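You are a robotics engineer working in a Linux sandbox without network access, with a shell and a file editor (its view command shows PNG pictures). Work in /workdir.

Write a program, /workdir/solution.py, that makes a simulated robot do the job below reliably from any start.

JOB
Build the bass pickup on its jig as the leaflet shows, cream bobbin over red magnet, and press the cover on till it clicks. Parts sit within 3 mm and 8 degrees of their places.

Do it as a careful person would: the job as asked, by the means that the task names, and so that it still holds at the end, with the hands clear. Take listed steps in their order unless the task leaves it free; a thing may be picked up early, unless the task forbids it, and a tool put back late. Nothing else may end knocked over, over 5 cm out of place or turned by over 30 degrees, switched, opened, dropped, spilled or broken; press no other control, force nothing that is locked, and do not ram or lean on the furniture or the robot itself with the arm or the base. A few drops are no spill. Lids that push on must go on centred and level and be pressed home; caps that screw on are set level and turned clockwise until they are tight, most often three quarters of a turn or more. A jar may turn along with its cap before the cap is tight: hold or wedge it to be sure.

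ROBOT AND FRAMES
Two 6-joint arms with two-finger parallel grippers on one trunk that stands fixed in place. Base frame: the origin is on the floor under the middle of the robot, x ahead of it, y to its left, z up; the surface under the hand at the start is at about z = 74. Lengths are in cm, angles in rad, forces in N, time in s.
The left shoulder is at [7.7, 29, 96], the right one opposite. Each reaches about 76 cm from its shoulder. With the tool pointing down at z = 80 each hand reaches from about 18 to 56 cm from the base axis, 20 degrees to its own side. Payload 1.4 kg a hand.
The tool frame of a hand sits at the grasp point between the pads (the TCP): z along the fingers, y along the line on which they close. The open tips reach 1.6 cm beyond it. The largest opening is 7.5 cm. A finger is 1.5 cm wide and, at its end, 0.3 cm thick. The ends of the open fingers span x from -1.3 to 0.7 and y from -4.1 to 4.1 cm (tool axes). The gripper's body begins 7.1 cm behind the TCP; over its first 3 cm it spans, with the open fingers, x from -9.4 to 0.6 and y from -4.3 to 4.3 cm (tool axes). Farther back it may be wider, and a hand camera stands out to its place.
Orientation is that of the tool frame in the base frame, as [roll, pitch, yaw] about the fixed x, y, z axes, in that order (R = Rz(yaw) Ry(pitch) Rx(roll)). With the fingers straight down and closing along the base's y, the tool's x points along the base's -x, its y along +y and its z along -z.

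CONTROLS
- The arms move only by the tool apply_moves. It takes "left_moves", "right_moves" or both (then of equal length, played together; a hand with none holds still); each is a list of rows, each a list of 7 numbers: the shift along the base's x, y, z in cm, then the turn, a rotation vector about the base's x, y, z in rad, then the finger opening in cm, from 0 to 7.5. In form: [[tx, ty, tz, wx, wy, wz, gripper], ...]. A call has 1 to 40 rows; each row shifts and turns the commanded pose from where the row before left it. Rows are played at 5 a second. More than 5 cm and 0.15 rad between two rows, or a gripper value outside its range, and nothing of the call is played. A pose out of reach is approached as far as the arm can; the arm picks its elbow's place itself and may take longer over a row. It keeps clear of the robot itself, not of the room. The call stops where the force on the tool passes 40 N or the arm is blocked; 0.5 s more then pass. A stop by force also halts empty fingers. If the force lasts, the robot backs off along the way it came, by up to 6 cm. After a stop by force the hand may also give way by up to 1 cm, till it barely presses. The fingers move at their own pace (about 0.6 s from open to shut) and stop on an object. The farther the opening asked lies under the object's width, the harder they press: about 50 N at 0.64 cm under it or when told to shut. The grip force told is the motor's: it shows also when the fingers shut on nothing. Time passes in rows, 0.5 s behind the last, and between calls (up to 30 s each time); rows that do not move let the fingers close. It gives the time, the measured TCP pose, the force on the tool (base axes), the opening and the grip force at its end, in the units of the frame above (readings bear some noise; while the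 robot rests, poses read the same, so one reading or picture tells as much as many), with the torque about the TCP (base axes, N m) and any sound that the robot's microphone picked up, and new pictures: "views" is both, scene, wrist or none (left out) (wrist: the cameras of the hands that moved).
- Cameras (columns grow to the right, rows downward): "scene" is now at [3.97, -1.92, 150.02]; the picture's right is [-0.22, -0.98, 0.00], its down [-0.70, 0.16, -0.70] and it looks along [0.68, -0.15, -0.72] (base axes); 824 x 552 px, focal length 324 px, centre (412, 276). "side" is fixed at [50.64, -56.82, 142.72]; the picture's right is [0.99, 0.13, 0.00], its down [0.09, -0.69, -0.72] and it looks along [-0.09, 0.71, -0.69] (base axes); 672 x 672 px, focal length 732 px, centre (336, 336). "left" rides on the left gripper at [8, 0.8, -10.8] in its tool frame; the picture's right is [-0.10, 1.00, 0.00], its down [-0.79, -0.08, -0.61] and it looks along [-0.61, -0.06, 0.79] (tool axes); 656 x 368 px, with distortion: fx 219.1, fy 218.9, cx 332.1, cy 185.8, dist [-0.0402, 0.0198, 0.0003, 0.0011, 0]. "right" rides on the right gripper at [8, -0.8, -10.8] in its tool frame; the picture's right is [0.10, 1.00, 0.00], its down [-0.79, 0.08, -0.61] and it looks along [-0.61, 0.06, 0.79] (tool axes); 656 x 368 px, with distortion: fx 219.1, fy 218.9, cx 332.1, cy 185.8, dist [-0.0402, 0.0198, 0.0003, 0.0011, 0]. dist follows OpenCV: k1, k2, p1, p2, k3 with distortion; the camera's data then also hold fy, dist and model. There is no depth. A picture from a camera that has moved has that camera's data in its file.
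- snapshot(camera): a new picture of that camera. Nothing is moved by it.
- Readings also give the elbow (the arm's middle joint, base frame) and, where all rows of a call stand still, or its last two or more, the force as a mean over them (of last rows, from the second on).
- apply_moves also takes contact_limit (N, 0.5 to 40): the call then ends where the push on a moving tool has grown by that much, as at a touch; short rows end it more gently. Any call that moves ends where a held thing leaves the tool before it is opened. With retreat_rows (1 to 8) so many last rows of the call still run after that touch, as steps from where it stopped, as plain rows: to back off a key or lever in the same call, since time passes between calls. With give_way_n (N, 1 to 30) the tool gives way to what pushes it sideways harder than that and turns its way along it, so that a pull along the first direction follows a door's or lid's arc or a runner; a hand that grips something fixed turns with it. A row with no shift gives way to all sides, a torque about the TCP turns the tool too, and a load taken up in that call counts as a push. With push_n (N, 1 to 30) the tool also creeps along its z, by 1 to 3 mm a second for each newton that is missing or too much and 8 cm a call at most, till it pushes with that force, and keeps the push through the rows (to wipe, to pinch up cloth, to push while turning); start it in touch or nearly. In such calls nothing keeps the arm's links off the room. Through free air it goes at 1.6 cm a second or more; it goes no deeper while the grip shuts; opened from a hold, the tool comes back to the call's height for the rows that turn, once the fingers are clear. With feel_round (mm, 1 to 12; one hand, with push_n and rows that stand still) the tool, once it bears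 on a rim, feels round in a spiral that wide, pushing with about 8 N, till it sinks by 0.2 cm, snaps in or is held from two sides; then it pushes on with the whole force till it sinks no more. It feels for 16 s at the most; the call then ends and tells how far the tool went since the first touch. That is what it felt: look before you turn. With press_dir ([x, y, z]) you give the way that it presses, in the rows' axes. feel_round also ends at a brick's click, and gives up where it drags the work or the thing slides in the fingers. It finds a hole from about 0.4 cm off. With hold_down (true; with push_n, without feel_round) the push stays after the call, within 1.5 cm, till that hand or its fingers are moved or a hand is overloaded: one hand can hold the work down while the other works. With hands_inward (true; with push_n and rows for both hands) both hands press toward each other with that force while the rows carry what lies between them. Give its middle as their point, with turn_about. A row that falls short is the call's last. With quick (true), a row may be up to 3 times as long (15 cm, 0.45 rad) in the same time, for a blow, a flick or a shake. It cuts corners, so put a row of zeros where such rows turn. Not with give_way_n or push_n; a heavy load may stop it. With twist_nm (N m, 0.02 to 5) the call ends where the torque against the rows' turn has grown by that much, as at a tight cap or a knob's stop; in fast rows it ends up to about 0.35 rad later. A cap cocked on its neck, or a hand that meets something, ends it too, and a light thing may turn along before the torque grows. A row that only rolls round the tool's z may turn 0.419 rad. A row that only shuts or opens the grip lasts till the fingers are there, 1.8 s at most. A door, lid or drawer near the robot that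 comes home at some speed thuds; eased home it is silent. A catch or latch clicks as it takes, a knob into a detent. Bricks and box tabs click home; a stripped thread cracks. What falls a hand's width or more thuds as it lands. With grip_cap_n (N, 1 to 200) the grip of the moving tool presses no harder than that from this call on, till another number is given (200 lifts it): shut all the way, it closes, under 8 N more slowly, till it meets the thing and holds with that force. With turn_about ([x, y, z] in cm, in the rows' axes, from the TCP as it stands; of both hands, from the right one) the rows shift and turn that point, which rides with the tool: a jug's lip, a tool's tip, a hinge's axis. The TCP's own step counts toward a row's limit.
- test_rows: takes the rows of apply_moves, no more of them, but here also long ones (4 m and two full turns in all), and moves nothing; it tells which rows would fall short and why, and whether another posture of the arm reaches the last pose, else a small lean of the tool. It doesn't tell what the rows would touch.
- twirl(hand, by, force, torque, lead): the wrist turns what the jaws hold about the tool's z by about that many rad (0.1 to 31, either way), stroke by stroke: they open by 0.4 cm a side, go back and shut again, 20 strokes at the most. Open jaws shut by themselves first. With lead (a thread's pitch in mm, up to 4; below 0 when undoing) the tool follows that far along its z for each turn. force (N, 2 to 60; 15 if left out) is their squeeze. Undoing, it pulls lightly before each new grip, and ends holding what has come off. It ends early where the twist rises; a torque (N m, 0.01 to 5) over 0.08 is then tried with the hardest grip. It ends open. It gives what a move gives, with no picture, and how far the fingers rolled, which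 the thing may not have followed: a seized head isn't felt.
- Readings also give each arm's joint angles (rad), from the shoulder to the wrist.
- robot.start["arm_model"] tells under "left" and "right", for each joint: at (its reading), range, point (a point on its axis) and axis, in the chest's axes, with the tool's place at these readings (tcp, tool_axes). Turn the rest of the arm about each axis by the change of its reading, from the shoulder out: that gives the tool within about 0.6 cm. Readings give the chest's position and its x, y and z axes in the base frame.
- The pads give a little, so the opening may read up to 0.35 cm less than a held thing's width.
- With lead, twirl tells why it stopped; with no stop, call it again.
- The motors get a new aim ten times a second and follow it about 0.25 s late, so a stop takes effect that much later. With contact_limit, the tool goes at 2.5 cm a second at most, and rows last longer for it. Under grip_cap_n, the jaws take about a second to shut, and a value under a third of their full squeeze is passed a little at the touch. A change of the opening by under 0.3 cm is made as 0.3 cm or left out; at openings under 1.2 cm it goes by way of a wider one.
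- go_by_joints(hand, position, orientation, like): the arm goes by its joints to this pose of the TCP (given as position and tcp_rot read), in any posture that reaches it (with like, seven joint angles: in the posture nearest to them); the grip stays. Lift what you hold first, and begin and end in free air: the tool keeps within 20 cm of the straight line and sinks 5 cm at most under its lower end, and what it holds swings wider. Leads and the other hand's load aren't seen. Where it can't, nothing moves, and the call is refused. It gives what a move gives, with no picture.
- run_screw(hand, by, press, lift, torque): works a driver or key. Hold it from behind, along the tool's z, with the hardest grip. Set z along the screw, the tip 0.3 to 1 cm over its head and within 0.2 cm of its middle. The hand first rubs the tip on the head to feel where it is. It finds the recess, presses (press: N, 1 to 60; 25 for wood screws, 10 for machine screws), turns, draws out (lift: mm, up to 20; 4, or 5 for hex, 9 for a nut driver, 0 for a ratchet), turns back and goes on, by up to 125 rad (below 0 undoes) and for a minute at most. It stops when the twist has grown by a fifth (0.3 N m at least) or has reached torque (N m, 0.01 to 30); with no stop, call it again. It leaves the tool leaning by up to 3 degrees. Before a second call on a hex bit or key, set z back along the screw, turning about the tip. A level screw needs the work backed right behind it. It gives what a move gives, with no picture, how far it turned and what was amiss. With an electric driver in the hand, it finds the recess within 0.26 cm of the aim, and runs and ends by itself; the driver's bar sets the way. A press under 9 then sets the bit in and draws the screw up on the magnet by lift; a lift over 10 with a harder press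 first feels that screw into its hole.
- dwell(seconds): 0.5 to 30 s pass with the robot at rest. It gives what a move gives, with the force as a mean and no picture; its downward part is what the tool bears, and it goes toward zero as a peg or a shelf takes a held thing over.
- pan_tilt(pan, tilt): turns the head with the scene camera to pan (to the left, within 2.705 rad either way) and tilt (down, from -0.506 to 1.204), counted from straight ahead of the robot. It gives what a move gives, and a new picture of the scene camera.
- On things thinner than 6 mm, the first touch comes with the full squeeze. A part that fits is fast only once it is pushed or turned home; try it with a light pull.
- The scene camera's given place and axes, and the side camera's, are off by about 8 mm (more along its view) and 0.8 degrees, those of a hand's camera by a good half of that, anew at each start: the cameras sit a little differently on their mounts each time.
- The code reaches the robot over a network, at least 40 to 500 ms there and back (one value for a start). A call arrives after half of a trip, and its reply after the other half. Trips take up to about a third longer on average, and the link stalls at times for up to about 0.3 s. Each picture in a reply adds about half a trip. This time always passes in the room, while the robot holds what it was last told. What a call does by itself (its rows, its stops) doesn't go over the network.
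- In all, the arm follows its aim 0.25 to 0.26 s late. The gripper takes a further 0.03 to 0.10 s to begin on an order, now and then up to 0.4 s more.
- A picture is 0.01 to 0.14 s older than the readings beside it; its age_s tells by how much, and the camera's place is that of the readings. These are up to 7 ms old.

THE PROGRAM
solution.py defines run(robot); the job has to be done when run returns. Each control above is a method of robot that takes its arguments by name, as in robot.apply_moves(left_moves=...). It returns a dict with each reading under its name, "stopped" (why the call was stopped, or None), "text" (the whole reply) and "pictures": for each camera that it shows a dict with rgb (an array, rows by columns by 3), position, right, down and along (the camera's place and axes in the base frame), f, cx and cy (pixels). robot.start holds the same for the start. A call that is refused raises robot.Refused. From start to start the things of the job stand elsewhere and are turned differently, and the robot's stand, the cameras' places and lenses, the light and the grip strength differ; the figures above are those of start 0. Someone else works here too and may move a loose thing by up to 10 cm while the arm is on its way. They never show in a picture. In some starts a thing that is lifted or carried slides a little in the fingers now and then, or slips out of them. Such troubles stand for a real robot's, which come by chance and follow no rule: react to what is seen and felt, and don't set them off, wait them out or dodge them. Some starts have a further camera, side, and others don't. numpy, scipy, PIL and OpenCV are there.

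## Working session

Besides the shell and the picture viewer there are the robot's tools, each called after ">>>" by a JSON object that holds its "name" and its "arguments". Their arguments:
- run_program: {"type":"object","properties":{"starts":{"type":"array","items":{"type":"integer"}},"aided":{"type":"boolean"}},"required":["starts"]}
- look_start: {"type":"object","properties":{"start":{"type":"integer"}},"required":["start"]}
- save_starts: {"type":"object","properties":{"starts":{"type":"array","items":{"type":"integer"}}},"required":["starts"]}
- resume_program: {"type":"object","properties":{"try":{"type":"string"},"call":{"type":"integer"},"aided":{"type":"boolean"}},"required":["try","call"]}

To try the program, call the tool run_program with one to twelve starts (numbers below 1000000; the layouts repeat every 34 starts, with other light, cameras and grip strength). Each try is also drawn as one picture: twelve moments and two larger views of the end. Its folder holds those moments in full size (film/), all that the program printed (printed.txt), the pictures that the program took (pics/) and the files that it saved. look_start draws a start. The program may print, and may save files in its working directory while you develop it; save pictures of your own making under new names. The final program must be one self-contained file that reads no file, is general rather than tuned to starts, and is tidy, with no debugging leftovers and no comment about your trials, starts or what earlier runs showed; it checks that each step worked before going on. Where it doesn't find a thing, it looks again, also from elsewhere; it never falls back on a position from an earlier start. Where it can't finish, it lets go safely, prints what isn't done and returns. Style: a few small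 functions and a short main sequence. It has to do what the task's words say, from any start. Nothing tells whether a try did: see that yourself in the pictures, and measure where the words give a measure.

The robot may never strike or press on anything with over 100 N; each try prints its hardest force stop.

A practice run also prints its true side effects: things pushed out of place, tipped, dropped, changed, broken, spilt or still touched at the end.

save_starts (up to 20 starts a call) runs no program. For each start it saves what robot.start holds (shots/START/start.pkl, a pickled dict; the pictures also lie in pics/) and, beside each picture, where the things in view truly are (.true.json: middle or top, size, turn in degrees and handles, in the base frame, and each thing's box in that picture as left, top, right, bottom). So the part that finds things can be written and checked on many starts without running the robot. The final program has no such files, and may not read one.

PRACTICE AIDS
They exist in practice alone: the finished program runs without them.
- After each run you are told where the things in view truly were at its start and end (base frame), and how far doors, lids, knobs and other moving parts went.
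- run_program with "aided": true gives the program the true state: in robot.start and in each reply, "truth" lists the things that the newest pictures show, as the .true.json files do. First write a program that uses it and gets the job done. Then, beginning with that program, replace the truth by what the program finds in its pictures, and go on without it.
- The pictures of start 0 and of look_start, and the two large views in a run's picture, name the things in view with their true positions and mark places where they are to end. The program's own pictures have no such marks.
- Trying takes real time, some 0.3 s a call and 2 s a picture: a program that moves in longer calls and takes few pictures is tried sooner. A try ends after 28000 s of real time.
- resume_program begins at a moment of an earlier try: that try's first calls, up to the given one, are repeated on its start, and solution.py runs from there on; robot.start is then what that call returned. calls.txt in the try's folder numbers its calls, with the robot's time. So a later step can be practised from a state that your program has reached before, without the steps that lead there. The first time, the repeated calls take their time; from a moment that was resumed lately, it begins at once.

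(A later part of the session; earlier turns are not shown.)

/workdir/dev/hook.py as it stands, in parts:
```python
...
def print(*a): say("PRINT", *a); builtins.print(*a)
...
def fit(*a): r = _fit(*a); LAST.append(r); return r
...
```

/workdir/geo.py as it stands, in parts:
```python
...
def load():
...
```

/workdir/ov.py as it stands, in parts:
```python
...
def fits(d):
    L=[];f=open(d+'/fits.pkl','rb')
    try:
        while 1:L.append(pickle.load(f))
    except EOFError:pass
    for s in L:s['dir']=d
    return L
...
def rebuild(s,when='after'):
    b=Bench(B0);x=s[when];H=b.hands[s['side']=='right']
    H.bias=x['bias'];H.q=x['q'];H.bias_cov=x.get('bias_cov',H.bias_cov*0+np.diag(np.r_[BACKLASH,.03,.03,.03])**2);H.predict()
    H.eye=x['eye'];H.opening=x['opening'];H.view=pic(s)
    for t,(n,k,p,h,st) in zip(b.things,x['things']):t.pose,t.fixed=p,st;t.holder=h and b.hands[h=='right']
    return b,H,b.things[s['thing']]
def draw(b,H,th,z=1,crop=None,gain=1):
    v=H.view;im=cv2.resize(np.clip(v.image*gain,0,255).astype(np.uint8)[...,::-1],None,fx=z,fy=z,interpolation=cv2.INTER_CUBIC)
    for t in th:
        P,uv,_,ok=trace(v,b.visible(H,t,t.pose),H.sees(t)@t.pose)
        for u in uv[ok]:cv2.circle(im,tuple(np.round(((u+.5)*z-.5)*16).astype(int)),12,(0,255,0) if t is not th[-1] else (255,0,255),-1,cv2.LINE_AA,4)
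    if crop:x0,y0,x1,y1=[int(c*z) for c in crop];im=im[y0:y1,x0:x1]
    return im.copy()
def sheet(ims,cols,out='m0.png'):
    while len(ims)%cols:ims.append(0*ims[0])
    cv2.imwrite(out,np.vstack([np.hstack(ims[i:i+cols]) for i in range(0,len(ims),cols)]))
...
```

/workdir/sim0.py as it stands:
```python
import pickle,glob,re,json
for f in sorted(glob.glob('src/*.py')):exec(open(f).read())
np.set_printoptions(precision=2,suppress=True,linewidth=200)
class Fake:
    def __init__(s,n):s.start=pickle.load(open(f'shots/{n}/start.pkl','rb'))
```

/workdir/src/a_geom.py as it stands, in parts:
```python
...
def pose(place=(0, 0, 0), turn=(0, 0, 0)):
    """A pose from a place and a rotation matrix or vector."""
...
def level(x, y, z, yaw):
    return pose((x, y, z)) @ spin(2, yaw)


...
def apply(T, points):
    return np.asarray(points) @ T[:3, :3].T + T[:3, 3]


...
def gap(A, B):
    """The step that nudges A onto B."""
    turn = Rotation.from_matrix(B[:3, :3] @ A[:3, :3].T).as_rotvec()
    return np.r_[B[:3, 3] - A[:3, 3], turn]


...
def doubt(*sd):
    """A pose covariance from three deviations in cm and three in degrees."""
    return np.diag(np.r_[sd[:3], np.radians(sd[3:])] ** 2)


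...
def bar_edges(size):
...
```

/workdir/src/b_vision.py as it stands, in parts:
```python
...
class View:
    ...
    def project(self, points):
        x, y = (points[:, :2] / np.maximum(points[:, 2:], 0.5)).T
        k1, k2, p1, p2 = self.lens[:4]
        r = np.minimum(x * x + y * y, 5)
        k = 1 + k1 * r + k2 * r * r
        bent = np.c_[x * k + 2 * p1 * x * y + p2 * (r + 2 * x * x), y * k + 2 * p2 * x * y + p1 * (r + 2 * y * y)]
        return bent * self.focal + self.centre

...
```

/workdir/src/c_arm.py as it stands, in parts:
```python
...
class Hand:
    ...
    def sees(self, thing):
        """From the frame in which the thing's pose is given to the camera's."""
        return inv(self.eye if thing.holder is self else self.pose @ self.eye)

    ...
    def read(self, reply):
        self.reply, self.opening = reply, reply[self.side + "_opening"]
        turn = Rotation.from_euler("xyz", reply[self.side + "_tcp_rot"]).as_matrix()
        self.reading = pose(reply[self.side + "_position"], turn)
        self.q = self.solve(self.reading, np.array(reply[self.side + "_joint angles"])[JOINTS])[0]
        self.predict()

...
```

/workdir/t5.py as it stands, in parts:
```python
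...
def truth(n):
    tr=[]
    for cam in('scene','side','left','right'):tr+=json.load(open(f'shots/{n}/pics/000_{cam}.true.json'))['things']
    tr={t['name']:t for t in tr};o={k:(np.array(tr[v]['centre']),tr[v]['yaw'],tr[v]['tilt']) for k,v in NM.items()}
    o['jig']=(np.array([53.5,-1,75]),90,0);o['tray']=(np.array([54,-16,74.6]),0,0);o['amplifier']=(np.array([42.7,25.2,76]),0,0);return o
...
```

>>> {"name": "run_program", "arguments": {"starts": [8,18,5], "aided": true}}

```text
start 8: the program crashed; ended at 481 s after 169 calls; force stops 0; side effects: hb pole1 is still touched; picture: runs/014_start8/film.png
truly, at the start (base frame, cm): brass base plate middle [44.0, 14.2, 76.0], turned -90.0 degrees; red bar magnet middle [50.9, 14.2, 75.2], turned -90.0 degrees; cream bobbin middle [39.4, 1.7, 74.6], turned -83.0 degrees; blue bar magnet middle [55.1, 14.2, 75.2], turned -90.0 degrees; black bobbin middle [44.2, -8.2, 74.6], turned -96.0 degrees; pole piece middle [48.6, -14.1, 75.5], turned -90.0 degrees; pole piece middle [48.6, -17.9, 75.5], turned -90.0 degrees; pole piece middle [52.2, -14.1, 75.5], turned -90.0 degrees; pole piece middle [52.2, -17.9, 75.5], turned -90.0 degrees; pole piece middle [55.8, -14.1, 75.5], turned -90.0 degrees; pole piece middle [55.8, -17.9, 75.5], turned -90.0 degrees; pole piece middle [59.4, -14.1, 75.5], turned -90.0 degrees; pole piece middle [59.4, -17.9, 75.5], turned -90.0 degrees; bass pickup cover middle [61.1, 15.3, 75.0], turned -69.0 degrees; thumb nut middle [42.1, 27.9, 89.7], turned -90.0 degrees; rectifier valve middle [42.1, 32.0, 82.6], turned -90.0 degrees
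truly, at the end (base frame, cm): brass base plate middle [53.5, -1.0, 76.8], turned -90.0 degrees; red bar magnet middle [52.4, -1.2, 76.5], turned 90.0 degrees; cream bobbin middle [52.4, -1.0, 77.4], turned -90.0 degrees; blue bar magnet middle [54.6, -0.9, 76.5], turned -90.0 degrees; black bobbin middle [35.5, -34.7, 74.6], turned 169.0 degrees; pole piece middle [48.6, -14.1, 75.5], turned -90.0 degrees; pole piece middle [21.5, -34.5, 99.3], turned -113.0 degrees; pole piece middle [52.2, -14.1, 75.5], turned -90.0 degrees; pole piece middle [52.2, -17.9, 75.5], turned -90.0 degrees; pole piece middle [55.8, -14.1, 75.5], turned -90.0 degrees; pole piece middle [55.8, -17.9, 75.5], turned -90.0 degrees; pole piece middle [59.4, -14.1, 75.5], turned -90.0 degrees; pole piece middle [59.4, -17.9, 75.5], turned -90.0 degrees; bass pickup cover middle [61.1, 15.3, 75.0], turned -69.0 degrees; thumb nut middle [42.1, 27.9, 89.7], turned -90.0 degrees; valve cage middle [42.1, 38.0, 86.0], turned -90.0 degrees
pole no place to set it down
Traceback (most recent call last):
  File "solution.py", line 1012, in run
    try: _run(Spy(robot))
         ~~~~^^^^^^^^^^^^
  File "solution.py", line 939, in run
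    bench.park(*bench.hands)
    ~~~~~~~~~~^^^^^^^^^^^^^^
  File "solution.py", line 610, in park
    self.travel(hand, rest)
    ~~~~~~~~~~~^^^^^^^^^^^^
  File "solution.py", line 603, in travel
    hand.play(max(ways, key=lambda way: way[0])[1] + hand.sag, **options)
    ~~~~~~~~~^^^^^^^^^^^^^^^^^^^^^^^^^^^^^^^^^^^^^^^^^^^^^^^^^^^^^^^^^^^^
  File "solution.py", line 500, in play
    raise Mishap(self.reply["stopped"] or "out of reach")
<run_path>.Mishap: out of reach

start 18: the program ran to its end; ended at 243 s after 83 calls; force stops 0; side effects: none; picture: runs/014_start18/film.png
truly, at the start (base frame, cm): brass base plate middle [44.0, 14.2, 76.0], turned -90.0 degrees; red bar magnet middle [50.2, 14.3, 75.2], turned -93.0 degrees; cream bobbin middle [38.4, 2.0, 74.6], turned -58.0 degrees; blue bar magnet middle [56.8, 15.8, 74.3], turned -90.0 degrees; black bobbin middle [41.0, -8.3, 74.6], turned -89.0 degrees; pole piece middle [48.6, -14.1, 75.5], turned -90.0 degrees; pole piece middle [48.6, -17.9, 75.5], turned -99.0 degrees; pole piece middle [52.2, -14.1, 75.5], turned -90.0 degrees; pole piece middle [52.2, -17.9, 75.5], turned -90.0 degrees; pole piece middle [55.8, -14.1, 75.5], turned -90.0 degrees; pole piece middle [55.8, -17.9, 75.5], turned -90.0 degrees; pole piece middle [59.4, -14.1, 75.5], turned -90.0 degrees; pole piece middle [59.4, -17.9, 75.5], turned -90.0 degrees; bass pickup cover middle [63.2, 12.6, 75.0], turned -76.0 degrees; thumb nut middle [42.1, 27.9, 89.7], turned -90.0 degrees; flannel middle [35.5, -53.4, 76.0], its own corners [[31.9, -41.4, 74.2], [35.3, -52.5, 74.1], [46.6, -61.9, 75.8], [30.9, -51.9, 74.2]], 24% lying open
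truly, at the end (base frame, cm): brass base plate middle [53.5, -1.0, 76.8], turned -90.0 degrees; red bar magnet middle [52.7, -1.1, 76.7], turned 88.0 degrees; cream bobbin middle [38.4, 2.0, 74.6], turned -58.0 degrees; blue bar magnet middle [56.8, 15.8, 74.3], turned -90.0 degrees; black bobbin middle [41.0, -8.3, 74.6], turned -89.0 degrees; pole piece middle [48.6, -14.1, 75.5], turned -90.0 degrees; pole piece middle [48.6, -17.9, 75.5], turned -99.0 degrees; pole piece middle [52.2, -14.1, 75.5], turned -90.0 degrees; pole piece middle [52.2, -17.9, 75.5], turned -90.0 degrees; pole piece middle [55.8, -14.1, 75.5], turned -90.0 degrees; pole piece middle [55.8, -17.9, 75.5], turned -90.0 degrees; pole piece middle [59.4, -14.1, 75.5], turned -90.0 degrees; pole piece middle [59.4, -17.9, 75.5], turned -90.0 degrees; bass pickup cover middle [63.2, 12.6, 75.0], turned -76.0 degrees; thumb nut middle [42.1, 27.9, 89.7], turned -90.0 degrees; valve cage middle [42.1, 38.0, 86.0], turned -90.0 degrees
red it is not in the hand

start 5: the program ran to its end; ended at 188 s after 60 calls; force stops 1, the hardest at 40 N; side effects: hb magnet red is still touched; picture: runs/014_start5/film.png
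truly, at the start (base frame, cm): brass base plate middle [44.0, 14.2, 76.0], turned -90.0 degrees; red bar magnet middle [50.9, 14.2, 75.2], turned -90.0 degrees; cream bobbin middle [41.0, 0.1, 74.6], turned -99.0 degrees; blue bar magnet middle [55.3, 14.5, 75.2], turned -88.0 degrees; black bobbin middle [40.8, -10.3, 74.6], turned -88.0 degrees; pole piece middle [48.6, -14.1, 75.5], turned -90.0 degrees; pole piece middle [48.6, -17.9, 75.5], turned -90.0 degrees; pole piece middle [52.2, -14.1, 75.5], turned -90.0 degrees; pole piece middle [52.2, -17.9, 75.5], turned -90.0 degrees; pole piece middle [55.8, -14.1, 75.5], turned -90.0 degrees; pole piece middle [55.8, -17.9, 75.5], turned -96.0 degrees; pole piece middle [59.4, -14.1, 75.5], turned -90.0 degrees; pole piece middle [59.4, -17.9, 75.5], turned -90.0 degrees; bass pickup cover middle [61.9, 7.3, 75.0], turned -74.0 degrees; thumb nut middle [42.1, 27.9, 89.7], turned -90.0 degrees; rectifier valve middle [42.1, 32.0, 82.6], turned -90.0 degrees
truly, at the end (base frame, cm): brass base plate middle [53.5, -0.9, 76.8], turned -90.0 degrees; red bar magnet middle [23.3, 33.4, 102.2], turned 179.0 degrees; cream bobbin middle [41.0, 0.1, 74.6], turned -99.0 degrees; blue bar magnet middle [55.3, 14.5, 75.2], turned -88.0 degrees; black bobbin middle [40.8, -10.3, 74.6], turned -88.0 degrees; pole piece middle [48.6, -14.1, 75.5], turned -90.0 degrees; pole piece middle [48.6, -17.9, 75.5], turned -90.0 degrees; pole piece middle [52.2, -14.1, 75.5], turned -90.0 degrees; pole piece middle [52.2, -17.9, 75.5], turned -90.0 degrees; pole piece middle [55.8, -14.1, 75.5], turned -90.0 degrees; pole piece middle [55.8, -17.9, 75.5], turned -96.0 degrees; pole piece middle [59.4, -14.1, 75.5], turned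 -90.0 degrees; pole piece middle [59.4, -17.9, 75.5], turned -90.0 degrees; bass pickup cover middle [61.9, 7.3, 75.0], turned -74.0 degrees; thumb nut middle [42.1, 27.9, 89.7], turned -90.0 degrees; valve cage middle [42.1, 38.0, 86.0], turned -90.0 degrees
red stopped in row 12 (left hand): the force on the tool passed its limit at 40 N (the readings are from after the stop); the commanded pose is now the measured one
```

```bash
cd /workdir; grep -v '^  File\|^    \|cal ' runs/014_start8/trace.txt | cut -c1-200
```

```text
[16 46s]   r tray 0.81#0 [0.88/165 dh 0.04] d 0.49/0.0 at[ 54.47 -15.61  74.57] -0 0
[19 56s]   l plate 0.70#0 [0.83/161 dh 0.30] d 0.14/0.6 at[44.54 14.6  75.3 ] 90 1
[19 56s] plan plate right tilt 29 yaw 90 at [ 0.    0.   -0.43] q [ 46.  73.  40.  46.  71. -37.]
[21 66s]   r plate 0.45#0 [0.00/0 0.00/0 dh 0.00] d 0.79/2.2 at[44.   14.92 75.79] 90 2
[24 73s]   r plate 0.56#0 [0.90/17 0.93/17 dh 0.00] d 0.22/1.1 at[44.22 14.87 75.77] 90 1
[28 83s]   r plate* 0.55#0 [0.08/12 0.93/18 dh 0.00] d 0.11/0.3 
[28 83s] pick plate open 4.9 corner [-0.04 -0.01 -0.5 ]
[29 86s]   r plate* 0.58#0 [0.83/122 dh 0.28] d 0.01/0.1 OFF[ 0.04 -0.4   1.6  -1.37  0.47 -0.41] F-2.1
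[32 93s]   r plate* 0.55#0 [0.82/124 dh 0.12] d 0.01/0.1 OFF[ 0.02 -0.05  1.71  0.03  0.12  0.12] F-0.7
[33 97s]   r plate* 0.58#0 [0.78/131 dh 0.05] d 0.02/0.4 OFF[-0.01  0.13  0.92 -0.25 -0.03 -0.16] F3.7
[35 104s]   r plate* 0.54#0 [0.75/138 dh 0.02] d 0.01/0.1 OFF[-0.01 -0.05  0.36  0.31  0.14  0.14] F1.5
[35 104s] insert plate True
[38 108s]   r plate 0.70#0 [0.86/164 dh 0.14] d 0.30/0.7 OFF[ 0.03 -0.07  0.06 -0.33 -0.13 -0.02] F-0.9
[38 108s] is_seated plate True
[38 108s] install plate True
[41 119s]   l rest 0.37#0 [0.77/378 dh 0.14] d 0.51/2.6 at[54.47 14.61 74.15] 90 0
[41 119s]   l red 0.67#0  d 0.32/6.0 at[51.61 14.56 74.8 ] 87 6
[41 119s] plan red left tilt 30 yaw 88 at [ 0.    0.   -0.12] q [ 25.  67.  50.  75. 118. 113.]
[42 124s]   l red 0.66#0 [0.84/21 0.87/22 dh 0.00] d 0.62/2.6 at[51.24 14.89 75.16] 89 5
[44 128s]   l red 0.56#0 [0.81/33 dh 0.21] d 0.23/0.9 at[51.37 14.88 75.35] 89 5
[48 138s]   l red* 0.59#1 [0.83/25 dh 0.07] d 0.51/3.6 
[48 138s] pick red open 1.06 corner [ 0.55 -0.   -0.18]
[49 145s]   l red* 0.69#0 [0.23/302 0.71/323 dh 0.86] d 0.02/0.5 OFF[-0.61  0.97  2.97  1.79  0.87  1.27] F-1.3
[52 152s]   l red* 0.66#0 [0.65/308 dh 0.38] d 0.01/0.2 OFF[ 0.15 -0.14  2.09 -0.61 -0.14 -0.19] F-1.6
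[53 156s]   l red* 0.56#0 [0.67/298 dh 0.26] d 0.01/0.2 OFF[-0.03  0.03  0.14  0.33  0.39  0.36] F5.6
[53 156s] insert red True
[56 160s]   l red 0.69#0 [0.71/317 dh 0.22] d 0.08/1.9 OFF[-0.07 -0.    0.09  0.53 -1.52  0.04] F-1.3
[56 160s] is_seated red True
[56 160s] install red True
[58 165s]   l rest 0.47#0 [0.77/453 dh 0.34] d 0.28/0.3 at[54.75 14.63 74.15] 90 0
[58 165s]   l blue 0.74#0  d 0.38/5.5 at[55.82 14.59 74.87] 87 5
[58 165s] plan blue left tilt 34 yaw -92 at [ 0.    0.   -0.12] q [ 11.  63.  60.  51.  56. -83.]
[59 172s]   l blue 0.73#0 [0.68/211 dh 0.16] d 0.28/4.0 at[55.66 14.47 75.07] 90 2
[62 180s]   l blue 0.71#0 [0.68/156 dh 0.06] d 0.08/0.9 at[55.64 14.51 75.14] 90 1
[65 186s]   l blue* 0.71#1 [0.68/97 dh 0.10] d 0.32/1.1 
[65 186s] pick blue open 1.07 corner [-0.14  0.   -0.41]
[65 186s] insert blue False
[70 199s] put_aside blue None
[73 209s]   r rest 0.44#0 [0.68/438 dh 0.12] d 0.19/0.2 at[54.87 14.49 74.15] 90 0
[73 209s]   r blue 0.85#0  d 0.12/1.7 at[ 36.94 -10.49  74.3 ] 90 2
[73 209s] plan blue right tilt 35 yaw 90 at [ 0.    0.   -0.12] q [ 23.  29. 126.   7.  59. -60.]
[74 213s]   r blue 0.79#0 [0.67/388 dh 0.26] d 0.02/0.4 at[ 36.94 -10.46  74.31] 90 2
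[77 220s]   r blue 0.77#0 [0.67/380 dh 0.08] d 0.03/0.3 at[ 36.93 -10.48  74.33] 90 2
[80 227s]   r blue* 0.69#0 [0.68/386 dh 0.10] d 0.06/0.4 
[80 227s] pick blue open 1.07 corner [-0.01 -0.   -0.21]
[81 231s]   r blue* 0.62#0 [0.71/340 dh 0.39] d 0.01/0.2 OFF[ 0.6  -0.5   4.81  0.42 -1.44 -0.29] F1.0
[83 235s]   r blue* 0.65#0 [0.68/330 dh 0.28] d 0.01/0.3 OFF[-0.14  0.16  2.09  0.41  0.04  0.25] F1.1
[84 238s]   r blue* 0.59#0 [0.67/322 dh 0.07] d 0.02/0.4 OFF[ 0.01 -0.05  0.08 -0.27  0.12 -0.01] F4.2
[84 238s] insert blue True
[87 243s]   r blue 0.74#0 [0.75/358 dh 0.25] d 0.04/0.5 OFF[ 0.01 -0.14  0.1  -0.5   0.53  0.09] F-0.2
[87 243s] is_seated blue True
[87 243s] install blue True
[90 254s]   l cream 0.91#0 [0.71/381 dh 0.16] d 0.13/1.6 at[39.88  2.12 74.66] 98 0
[90 254s] plan cream right tilt 30 yaw 98 at [0.   0.   0.18] q [ 38.  44.  94.  24.  65. -53.]
[92 263s]   r cream 0.92#0 [0.71/284 dh 0.23] d 0.07/0.4 at[39.88  2.05 74.68] 97 0
[94 267s]   r cream 0.92#0 [0.72/251 dh 0.18] d 0.03/0.2 at[39.88  2.03 74.67] 97 0
[99 280s]   r cream* 0.84#0 [0.70/268 dh 0.11] d 0.04/0.2 
[99 280s] pick cream open 1.97 corner [-0.06 -0.01  0.18]
[100 283s]   r cream* 0.77#0 [0.72/310 dh 0.26] d 0.01/0.1 OFF[ 0.28  0.35  4.07  0.34 -0.85 -0.23] F0.5
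[102 287s]   r cream* 0.80#0 [0.74/299 dh 0.04] d 0.01/0.1 OFF[-0.07 -0.14  1.19 -0.37  0.15 -0.15] F0.1
[103 290s]   r cream* 0.78#0 [0.72/303 dh 0.07] d 0.00/0.1 OFF[ 0.14  0.1   0.81  0.18 -0.44  0.  ] F4.2
[106 300s]   r cream* 0.83#0 [0.75/281 dh 0.07] d 0.01/0.1 OFF[-0.03 -0.1   0.04 -0.16 -0.   -0.01] F2.1
[106 300s] insert cream True
[109 305s]   r cream 0.85#0 [0.75/284 dh 0.11] d 0.06/0.2 OFF[ 0.02 -0.09  0.07 -0.2   0.13  0.06] F0.1
[109 305s] is_seated cream True
[109 305s] install cream True
[111 309s]   r black 0.61#0 [0.72/481 dh 0.21] d 0.11/0.5 at[44.7  -7.77 74.62] 84 0
[111 309s] plan black right tilt 35 yaw 84 at [0.   0.   0.18] q [ 23.  40. 104.  17.  61. -53.]
[112 313s]   r black 0.70#0 [0.70/416 dh 0.28] d 0.05/0.3 at[44.72 -7.74 74.59] 83 0
[114 317s]   r black 0.67#0 [0.68/364 dh 0.08] d 0.05/0.3 at[44.72 -7.69 74.57] 83 1
[117 324s]   r black* 0.67#0 [0.70/411 dh 0.12] d 0.04/0.2 
[117 324s] pick black open 1.97 corner [ 0.01 -0.01  0.22]
[118 327s]   r black* 0.66#0 [0.74/326 dh 0.27] d 0.01/0.1 OFF[ 0.08 -0.45  3.64 -0.25  0.1  -0.62] F0.2
[120 331s]   r black* 0.66#0 [0.72/307 dh 0.25] d 0.02/0.1 OFF[-0.3   0.17  1.35 -0.11 -0.06  0.45] F0.8
[121 335s]   r black* 0.69#0 [0.73/306 dh 0.05] d 0.01/0.1 OFF[ 0.08  0.13  0.73  0.23 -0.01  0.03] F4.9
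[123 342s]   r black* 0.63#0 [0.63/305 dh 0.02] d 0.01/0.1 OFF[ 0.05  0.03  0.23  0.27 -0.06 -0.07] F3.4
[123 342s] insert black True
[126 346s]   r black 0.66#0 [0.73/311 dh 0.20] d 0.30/0.5 OFF[ 0.05  0.04 -0.07  0.11 -0.52 -0.2 ] F-0.6
[126 346s] is_seated black True
[126 346s] install black True
[126 346s] plan pole right tilt 30 yaw 25 at [0.   0.   0.35] q [ 15.  35. 111.   5.  85.  -6.]
[127 350s]   r pole 0.48#0 [0.70/521 dh 0.36] d 0.03/0.5 at[ 49.04 -17.5   75.5 ] 25 0
[129 354s]   r pole 0.58#0 [0.66/514 dh 0.13] d 0.03/2.0 at[ 49.04 -17.47  75.51] 25 3
[132 360s]   r pole* 0.56#0 [0.69/520 dh 0.12] d 0.12/0.4 
[132 360s] pick pole open 0.78 corner [-0.02 -0.01  0.29]
[133 364s]   r pole* 0.65#1 [0.67/413 dh 0.33] d 0.30/4.8 OFF[ 0.33  0.25  4.47 -1.15  4.25  1.3 ] F0.7
[136 371s]   r pole* 0.67#0 [0.65/429 dh 0.16] d 0.02/0.2 OFF[-0.14  0.07  1.81 -0.08 -0.31  0.21] F1.1
[137 374s]   r pole* 0.58#0 [0.67/423 dh 0.09] d 0.01/0.1 OFF[-0.03  0.17  1.12  0.36 -0.02  0.38] F5.8
[141 388s]   r pole* 0.41#0 [0.66/427 dh 0.04] d 0.03/0.1 OFF[0.05 0.03 0.33 0.13 0.16 0.47] F1.2
[141 388s]   r pole* 0.60#7  d 1.69/17.7 OFF[ 0.07  0.13  2.02 -7.26 16.29  0.37] F1.2
[146 404s]   r pole* 0.59#0 [0.60/274 dh 0.28] d 0.10/0.2 OFF[ 0.84  0.06  2.07  0.82 -2.17  0.05] F7.9
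[146 404s]   r black 0.00#0  d 0.00/0.0 OFF[ 0.03 -0.04 -0.    0.   -0.    0.09] F7.9
[151 420s]   r pole* 0.53#0 [0.63/263 dh 0.31] d 0.02/0.0 OFF[ 0.69 -0.02  2.06  1.06 -2.02 -0.02] F7.4
[151 420s]   r black 0.00#0  d 0.00/0.0 OFF[ 0.03 -0.04 -0.    0.   -0.    0.09] F7.4
[153 426s]   r pole* 0.65#0 [0.64/274 dh 0.24] d 0.00/0.0 OFF[-0.18  0.1   1.75  0.26 -0.62  0.68] F8.8
[153 426s]   r black 0.00#0  d 0.00/0.0 OFF[ 0.03 -0.04 -0.    0.   -0.    0.09] F8.8
[155 433s]   r pole* 0.65#0 [0.63/278 dh 0.02] d 0.00/0.0 OFF[-0.16  0.09  1.74  0.33 -0.51  0.71] F8.3
[155 433s]   r black 0.00#0  d 0.00/0.0 OFF[ 0.03 -0.04 -0.    0.   -0.    0.09] F8.3
[157 440s]   r pole* 0.65#0 [0.64/280 dh 0.07] d 0.00/0.0 OFF[-0.18  0.07  1.75  0.26 -0.58  0.57] F10.2
[157 440s]   r black 0.00#0  d 0.00/0.0 OFF[ 0.03 -0.04 -0.    0.   -0.    0.09] F10.2
[159 447s]   r pole* 0.61#0 [0.65/295 dh 0.04] d 0.00/0.0 OFF[-0.14  0.08  1.74  0.08 -0.36  0.49] F10.6
[159 447s]   r black 0.00#0  d 0.00/0.0 OFF[ 0.03 -0.04 -0.    0.   -0.    0.09] F10.6
[161 454s]   r pole* 0.60#0 [0.64/351 dh 0.03] d 0.00/0.0 OFF[-0.1   0.11  1.73 -0.15  0.14  0.45] F10.3
[163 461s]   r pole* 0.61#0 [0.62/351 dh 0.03] d 0.00/0.0 OFF[-0.04  0.14  1.71 -0.35  0.05  0.13] F11.4
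[165 468s]   r pole* 0.62#0 [0.63/318 dh 0.03] d 0.00/0.0 OFF[-0.05  0.11  1.71  0.03 -0.12  0.64] F13.6
[167 475s]   r pole* 0.61#0 [0.62/317 dh 0.07] d 0.00/0.0 OFF[-0.03  0.1   1.7   0.1  -0.06  0.73] F14.0
[168 477s] insert pole False
[168 477s] put_aside MISHAP no place to set it down
[168 477s] PRINT pole no place to set it down
[168 477s] install pole False
[169 481s]   ! apply_moves None right hand out of reach, approached as far as the arm can: row 18 (row 18: joint 4 at its end (1 is at the shoulder); short by 0.4 cm and 0.0 rad) | heard: thud
[169 481s] Traceback (most recent call last):
<run_path>.Mishap: out of reach

[169 481s] END cpu 20 pics {'left': 18, 'right': 53, 'scene': 1}
```

```bash
cd /workdir && python3 ov.py 2.5 230,90,430,230 3 014:8 136 137 141 -136 -137 -141 126 146 -146
```

```text
(no output)
```

View /workdir/m0.png

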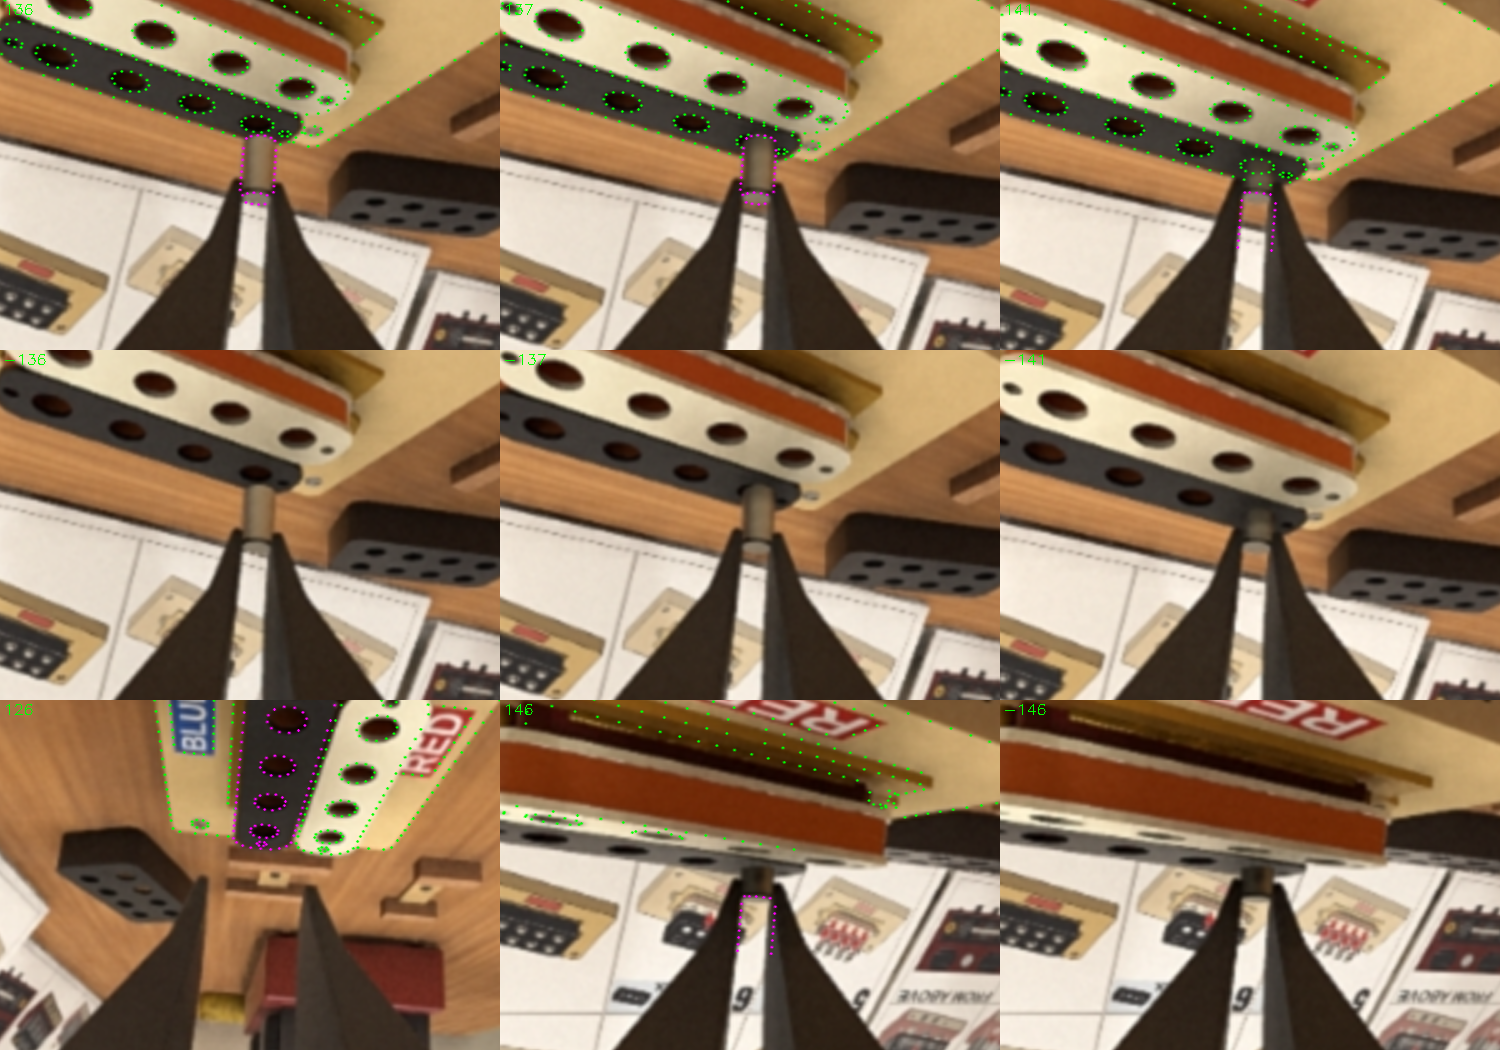

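```bash
cd /workdir && for k in 18 5; do grep -v '^  File\|^    \|cal ' runs/014_start$k/trace.txt | cut -c1-170 | sed -n '/install plate/,$p'; done
```

```text
[39 111s] install plate True
[42 122s]   l rest 0.62#0 [0.79/354 dh 0.12] d 0.47/2.8 at[51.77 14.81 74.15] 90 0
[42 122s]   l red 0.65#0  d 0.39/5.7 at[49.32 14.87 74.86] 84 5
[42 122s] plan red left tilt 26 yaw 84 at [ 0.    0.   -0.12] q [ 25.  55.  73.  55. 115. 112.]
[43 127s]   l red 0.57#0 [0.80/15 0.86/15 dh 0.00] d 0.53/2.6 at[49.   15.18 75.14] 86 4
[45 131s]   l red 0.49#0 [0.82/29 dh 0.15] d 0.20/0.7 at[49.15 15.21 75.27] 86 5
[49 141s]   l red* 0.49#0 [0.84/15 0.88/15 dh 0.00] d 0.02/1.1 
[49 141s] pick red open 1.06 corner [ 0.02 -0.02 -0.23]
[50 148s]   l red* 0.71#1 [0.76/304 dh 0.38] d 0.38/6.3 OFF[ 0.16  0.5   4.77 -6.   -0.77  1.05] F0.1
[54 158s]   l red* 0.54#0 [0.28/273 0.70/270 dh 0.42] d 0.02/0.4 OFF[-0.32 -0.32  1.72 -0.52 -0.05 -0.05] F0.6
[55 162s]   l red* 0.57#1 [0.68/273 dh 0.15] d 0.34/4.2 OFF[-0.03  0.54  0.5   4.3   0.09 -0.34] F3.0
[57 169s]   l red* 0.64#1 [0.67/278 dh 0.19] d 0.32/0.9 OFF[ 0.44 -0.82  1.33 -2.1  -0.97 -0.33] F5.6
[62 186s]   l red* 0.62#0 [0.71/280 dh 0.05] d 0.01/0.1 OFF[ 0.14 -0.37  1.32 -1.73 -0.46 -0.23] F4.4
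[64 193s]   l red* 0.52#0 [0.68/277 dh 0.11] d 0.01/0.1 OFF[-0.14  0.17  0.3  -0.3  -0.08 -0.16] F5.0
[67 203s]   l red* 0.49#0 [0.71/276 dh 0.10] d 0.01/0.1 OFF[ 0.01  0.08  0.09  0.27 -0.22  0.12] F4.1
[67 203s] insert red True
[70 207s]   l red 0.68#0 [0.73/304 dh 0.32] d 0.47/3.6 OFF[0.17 0.21 0.51 1.63 3.09 0.51] F-1.2
[70 207s] is_seated red False
[74 217s] press red None
[74 217s]   l red 0.59#0 [0.75/326 dh 0.13] d 0.13/1.0 OFF[0.16 0.32 0.58 1.44 4.05 0.49] F-0.5
[74 217s] is_seated red False
[76 221s]   l rest 0.84#0 [0.78/386 dh 0.23] d 0.01/0.5 at[51.77 14.8  74.15] 90 0
[76 221s]   l red 0.69#0  d 0.20/4.8 OFF[-0.24  0.13  0.57  3.1  -2.67  2.62] F1.0
[76 221s] plan red left tilt 34 yaw -89 at [-0.6   0.   -0.12] q [ 38.  45.  92.   4.  89. -54.]
[77 227s]   l red 0.66#0 [0.77/306 dh 0.16] d 0.32/2.3 OFF[-0.07  0.39  0.61  2.28 -4.13  0.99] F0.0
[79 231s]   l red 0.58#0 [0.78/285 dh 0.35] d 0.08/1.2 OFF[-0.06  0.42  0.54  2.   -5.24  0.82] F1.1
[82 237s] pick MISHAP it is not in the hand
[82 237s] PRINT red it is not in the hand
[82 237s] install red False
[83 243s] END cpu 12 pics {'left': 21, 'right': 10, 'scene': 1}
[36 106s] install plate True
[39 117s]   l rest 0.39#0 [0.79/375 dh 0.17] d 0.33/3.2 at[55.07 14.01 74.15] 90 0
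[39 117s]   l red 0.63#0  d 0.25/6.2 at[53.06 13.94 74.75] 87 6
[39 117s] plan red left tilt 25 yaw 87 at [ 0.    0.   -0.12] q [ 25.  55.  72.  54. 113. 114.]
[40 122s]   l red 0.49#0 [0.86/26 dh 0.16] d 0.30/2.6 at[52.86 14.03 74.95] 89 4
[42 127s]   l red 0.47#0 [0.72/41 dh 0.23] d 0.20/3.4 at[52.84 14.04 75.15] 89 3
[48 143s]   l red* 0.51#0 [0.82/32 dh 0.12] d 0.02/1.0 
[48 143s] pick red open 1.08 corner [ 0.03 -0.01 -0.14]
[49 150s]   l red* 0.65#0 [0.72/328 dh 0.53] d 0.02/0.6 OFF[ 0.41  0.69  4.67  0.48 -0.81  0.7 ] F0.9
[51 154s]   l red* 0.62#0 [0.71/309 dh 0.31] d 0.02/0.4 OFF[-0.13 -0.27  2.05 -0.07 -0.23 -0.78] F0.5
[52 158s]   l red* 0.62#0 [0.74/306 dh 0.20] d 0.01/0.9 OFF[ 0.19 -0.38  1.21 -2.65 -0.16 -0.38] F5.5
[54 165s]   l red* 0.46#0 [0.70/284 dh 0.09] d 0.02/0.2 OFF[-0.06  0.13  0.04 -0.11  0.05 -0.2 ] F4.7
[54 165s]   l red* 0.56#10  d 0.79/5.4 OFF[-0.06  0.54  0.71 -5.42  0.02 -0.99] F4.7
[56 172s]   l red* 0.58#1 [0.67/288 dh 0.33] d 0.39/3.0 OFF[ 0.11 -0.55  1.58 -5.05 -0.5  -0.36] F7.0
[58 179s]   l red* 0.58#1 [0.68/272 dh 0.40] d 0.36/6.4 OFF[-0.35  0.13  0.98 -6.99  0.16 -0.62] F7.9
[59 182s]   ! apply_moves stopped in row 12 (left hand): the force on the tool passed its limit at 40 N (the readings are from after the stop); the commanded pose is now 
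[59 182s] insert MISHAP stopped in row 12 (left hand): the force on the tool passed its limit at 40 N (the readings are from after the stop); the commanded pose is now th
[59 182s] PRINT red stopped in row 12 (left hand): the force on the tool passed its limit at 40 N (the readings are from after the stop); the commanded pose is now the me
[59 182s] install red False
[60 187s] END cpu 10 pics {'left': 14, 'right': 10, 'scene': 1}
```

```bash
cd /workdir && python3 ov.py 2 220,0,440,220 4 014:5 39 42 49 54 -39 -42 -49 -54 014:18 49 50 55 67
```

```text
(no output)
```

View /workdir/m0.png

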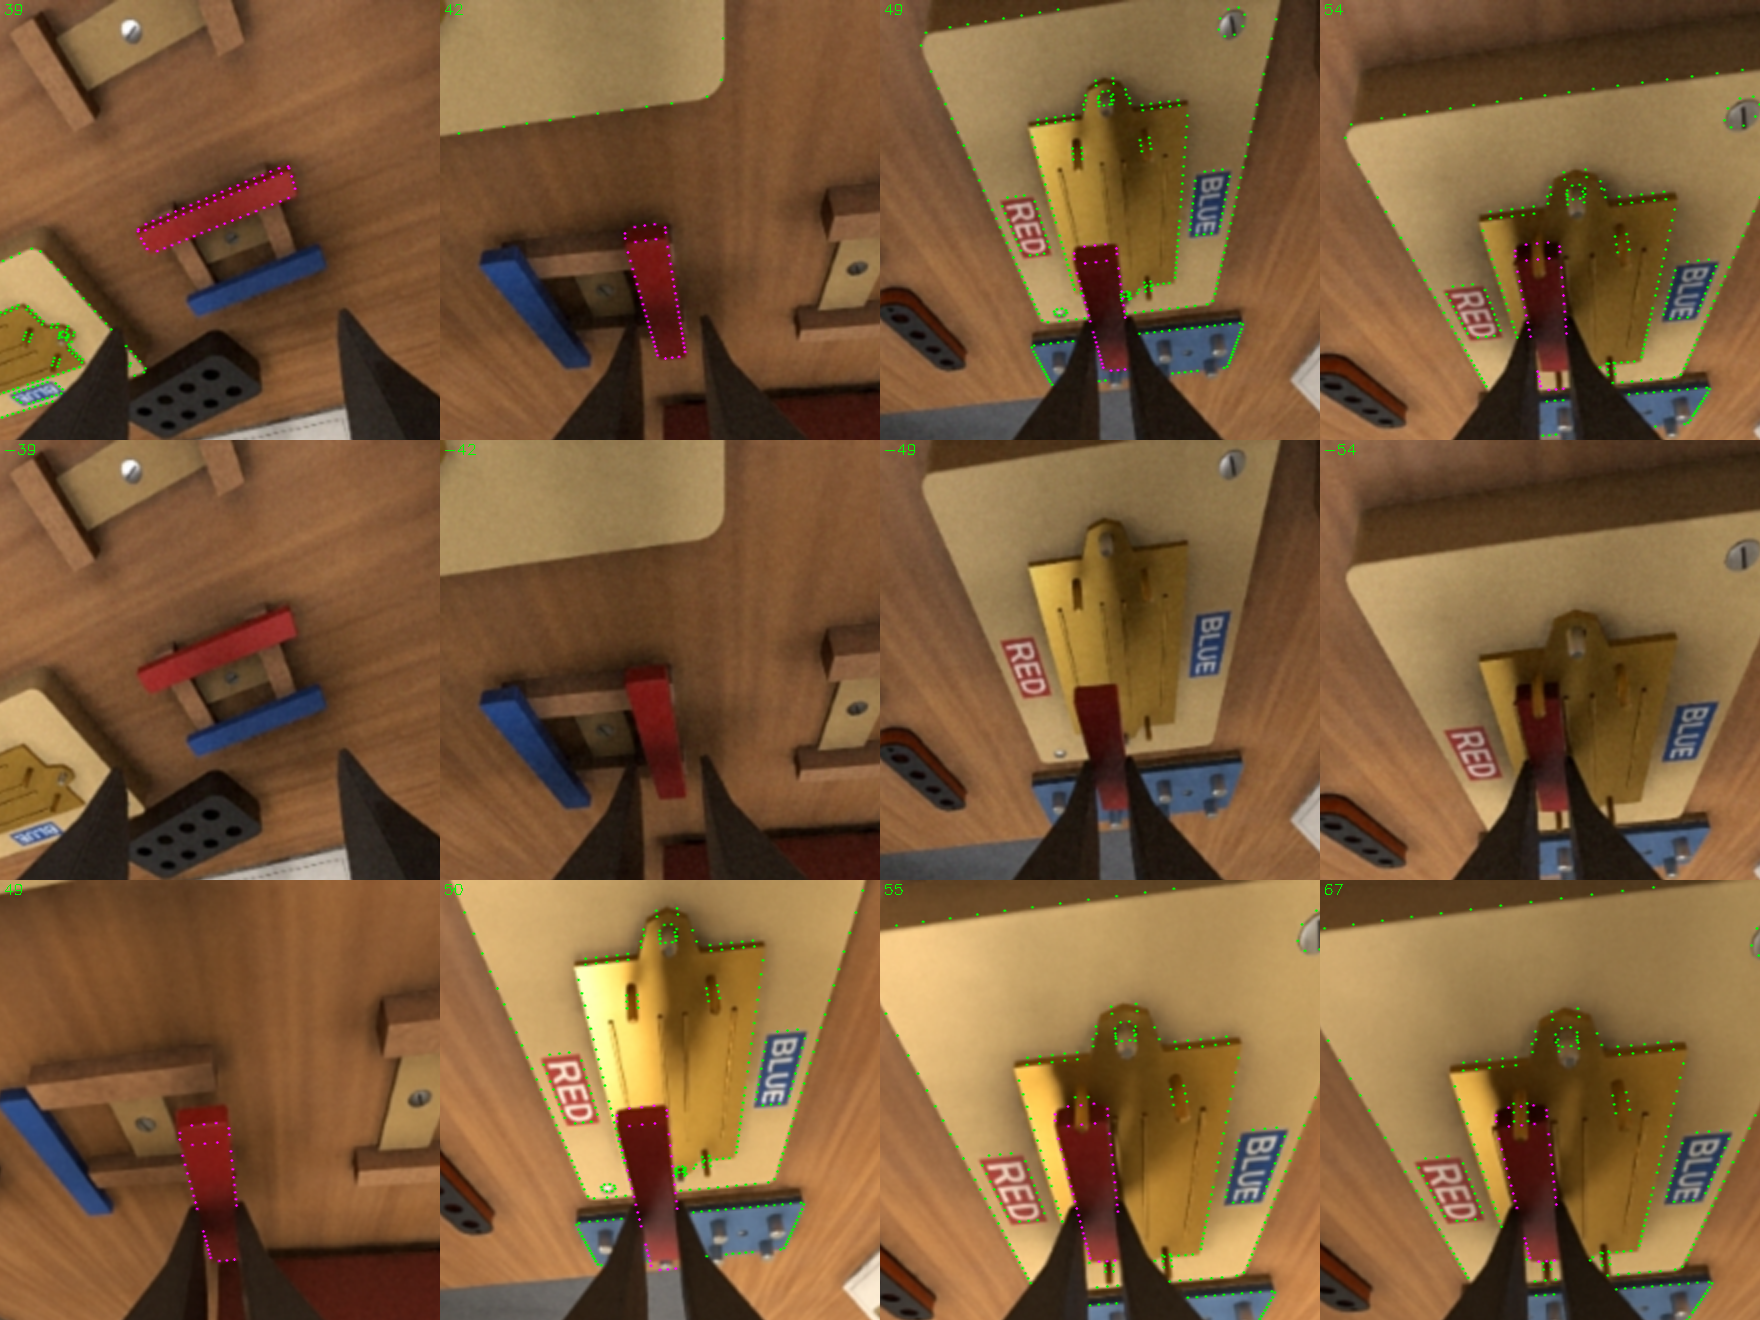

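```bash
cd /workdir && python3 - <<'EOF'
import pickle,json
f=open('runs/014_start5/truth.pkl','rb');L=[]
try:
    while 1:L.append(pickle.load(f))
except EOFError:pass
for c,t in L:
    if c in(49,):
        for x in t:
            if 'magnet' in x['name'] or 'jig' in x['name']:print(c,x)
for n in range(34):
    tr=[]
    for cam in('scene','side','left','right'):tr+=json.load(open(f'shots/{n}/pics/000_{cam}.true.json'))['things']
    tr={t['name']:t for t in tr}
    print(n,*[f"{t['centre']} {t['yaw']:.0f} t{t['tilt']:.0f}" for t in (tr['red bar magnet'],tr['blue bar magnet'])],end=' | ' if n%2==0 else '\n')
EOF
```

```text
49 {'name': 'red bar magnet', 'centre': [52.8, -0.3, 81.2], 'size': [7.2, 1.2, 0.6], 'yaw': 91.0, 'tilt': 4, 'foot_top_z': [80.8, 81.6]}
49 {'name': 'blue bar magnet', 'centre': [55.3, 14.5, 75.2], 'size': [7.2, 1.2, 0.6], 'yaw': -88.0, 'tilt': 0, 'foot_top_z': [74.9, 75.5]}
0 [49.1, 15.8, 74.3] -86 t0 [56.3, 18.0, 74.5] -84 t26 | 1 [48.9, 18.0, 74.3] -83 t0 [55.0, 13.8, 75.2] -92 t0
2 [49.2, 16.3, 74.3] -95 t0 [55.3, 13.8, 75.2] -92 t0 | 3 [50.4, 14.6, 75.2] -86 t0 [56.4, 13.8, 74.6] -90 t90
4 [49.5, 14.2, 74.3] -89 t0 [57.3, 14.1, 74.3] -89 t0 | 5 [50.9, 14.2, 75.2] -90 t0 [55.3, 14.5, 75.2] -88 t0
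6 [48.3, 13.1, 74.3] -86 t180 [57.2, 12.4, 74.3] -92 t0 | 7 [51.4, 14.3, 75.2] -87 t0 [54.9, 14.3, 75.2] -85 t0
8 [50.9, 14.2, 75.2] -90 t0 [55.1, 14.2, 75.2] -90 t0 | 9 [49.2, 13.7, 74.3] -94 t0 [57.1, 11.9, 74.3] -91 t0
10 [49.6, 16.2, 74.3] -88 t0 [56.8, 18.2, 74.3] -99 t0 | 11 [49.4, 12.1, 74.3] -96 t0 [56.6, 18.9, 74.3] -81 t0
12 [51.5, 14.2, 75.2] -86 t0 [55.7, 14.3, 75.2] -93 t0 | 13 [48.9, 11.9, 74.3] -92 t0 [56.8, 16.7, 74.3] -83 t0
14 [51.2, 14.2, 75.2] -89 t0 [55.5, 14.4, 75.2] -89 t0 | 15 [50.4, 18.0, 75.0] -98 t11 [55.1, 14.2, 75.2] -90 t0
16 [50.9, 14.2, 75.2] -90 t0 [55.8, 15.2, 75.1] -74 t12 | 17 [49.2, 13.5, 74.3] -85 t0 [54.4, 13.7, 75.2] -94 t0
18 [50.2, 14.3, 75.2] -93 t0 [56.8, 15.8, 74.3] -90 t0 | 19 [50.3, 14.6, 75.2] -100 t0 [54.7, 14.0, 75.2] -95 t0
20 [48.4, 14.1, 74.3] -93 t180 [55.0, 14.5, 75.2] -88 t0 | 21 [49.3, 14.5, 74.3] -90 t0 [55.1, 14.2, 75.2] -90 t0
22 [42.4, 2.2, 74.3] -97 t0 [54.8, 13.9, 75.2] -92 t0 | 23 [48.7, 13.8, 74.3] -90 t0 [57.2, 16.1, 74.3] -88 t0
24 [49.1, 15.8, 74.3] -84 t0 [55.3, 14.5, 75.2] -93 t0 | 25 [51.0, 13.9, 75.2] -88 t0 [55.1, 14.2, 75.2] -90 t0
26 [49.4, 14.2, 74.6] -90 t90 [55.7, 14.3, 75.2] -78 t0 | 27 [49.6, 18.5, 74.3] -91 t0 [55.1, 14.2, 75.2] -90 t0
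28 [49.1, 13.9, 74.6] -87 t90 [56.1, 18.3, 74.6] -63 t90 | 29 [49.1, 15.7, 74.3] -84 t0 [57.6, 14.2, 74.3] -88 t180
30 [44.3, 3.4, 74.3] -82 t0 [49.0, 18.6, 74.3] -91 t0 | 31 [49.3, 16.3, 74.3] -98 t0 [56.8, 16.3, 74.3] -93 t0
32 [50.0, 14.9, 75.0] -103 t12 [55.1, 14.2, 75.2] -90 t0 | 33 [50.8, 14.6, 75.2] -91 t0 [56.6, 17.9, 74.3] -85 t0
```

```bash
cd /workdir && cat > ev.py <<'EOF'
exec(open('ov.py').read().split("if __name__")[0])
NM=dict(plate='brass base plate',red='red bar magnet',blue='blue bar magnet',cream='cream bobbin',black='black bobbin',cover='bass pickup cover')
def truths(d):
    f=open(d+'/truth.pkl','rb');L={}
    try:
        while 1:c,t=pickle.load(f);L[c]=t
    except EOFError:pass
    return L
def tobench(b):return b.jig.pose@inv(level(53.5,-1,75,90))
def truepose(b,tr,t):
    x=[x for x in tr if x['name']==NM[t.name]]
    if not x:return None,None
    return tobench(b)@level(*x[0]['centre'],x[0]['yaw']),x[0]['tilt']
EOF
cat > t18.py <<'EOF'
exec(open('ev.py').read())
ims=[]
for d,c in (('runs/014_start5',39),('runs/014_start8',58),('runs/014_start8',62),('runs/014_start8',73)):
    L=fits(d);T=truths(d);s=[x for x in L if x['call']==c][-1];b,H,t=rebuild(s)
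    P,_=truepose(b,T[c],t);est=t.pose
    t.edges=bar_edges(t.size)
    f=fit(H.view,t.edges,lambda P:H.sees(t)@P,P,doubt(.15,.15,.01,.01,.01,1));print(c,f.match,gap(P,f.pose)*[1,1,1,57,57,57])
    t.pose=f.pose
    u=H.view.project(apply(H.sees(t),P[None,:3,3]))[0].astype(int)
    ims.append(draw(b,H,[t],6,(u[0]-55,u[1]-45,u[0]+55,u[1]+45),1.5))
sheet(ims,2)
EOF
python3 t18.py
```

```text
39 0.5863453111795135 [ 0.04 -0.01 -0.    0.    0.   -0.06]
58 0.6978682193215546 [ 0.01  0.02 -0.    0.   -0.   -0.1 ]
62 0.6846486421361105 [ 0.03 -0.03 -0.   -0.   -0.    0.07]
73 0.7952028113491314 [ 0.03 -0.08 -0.   -0.   -0.    0.06]
```

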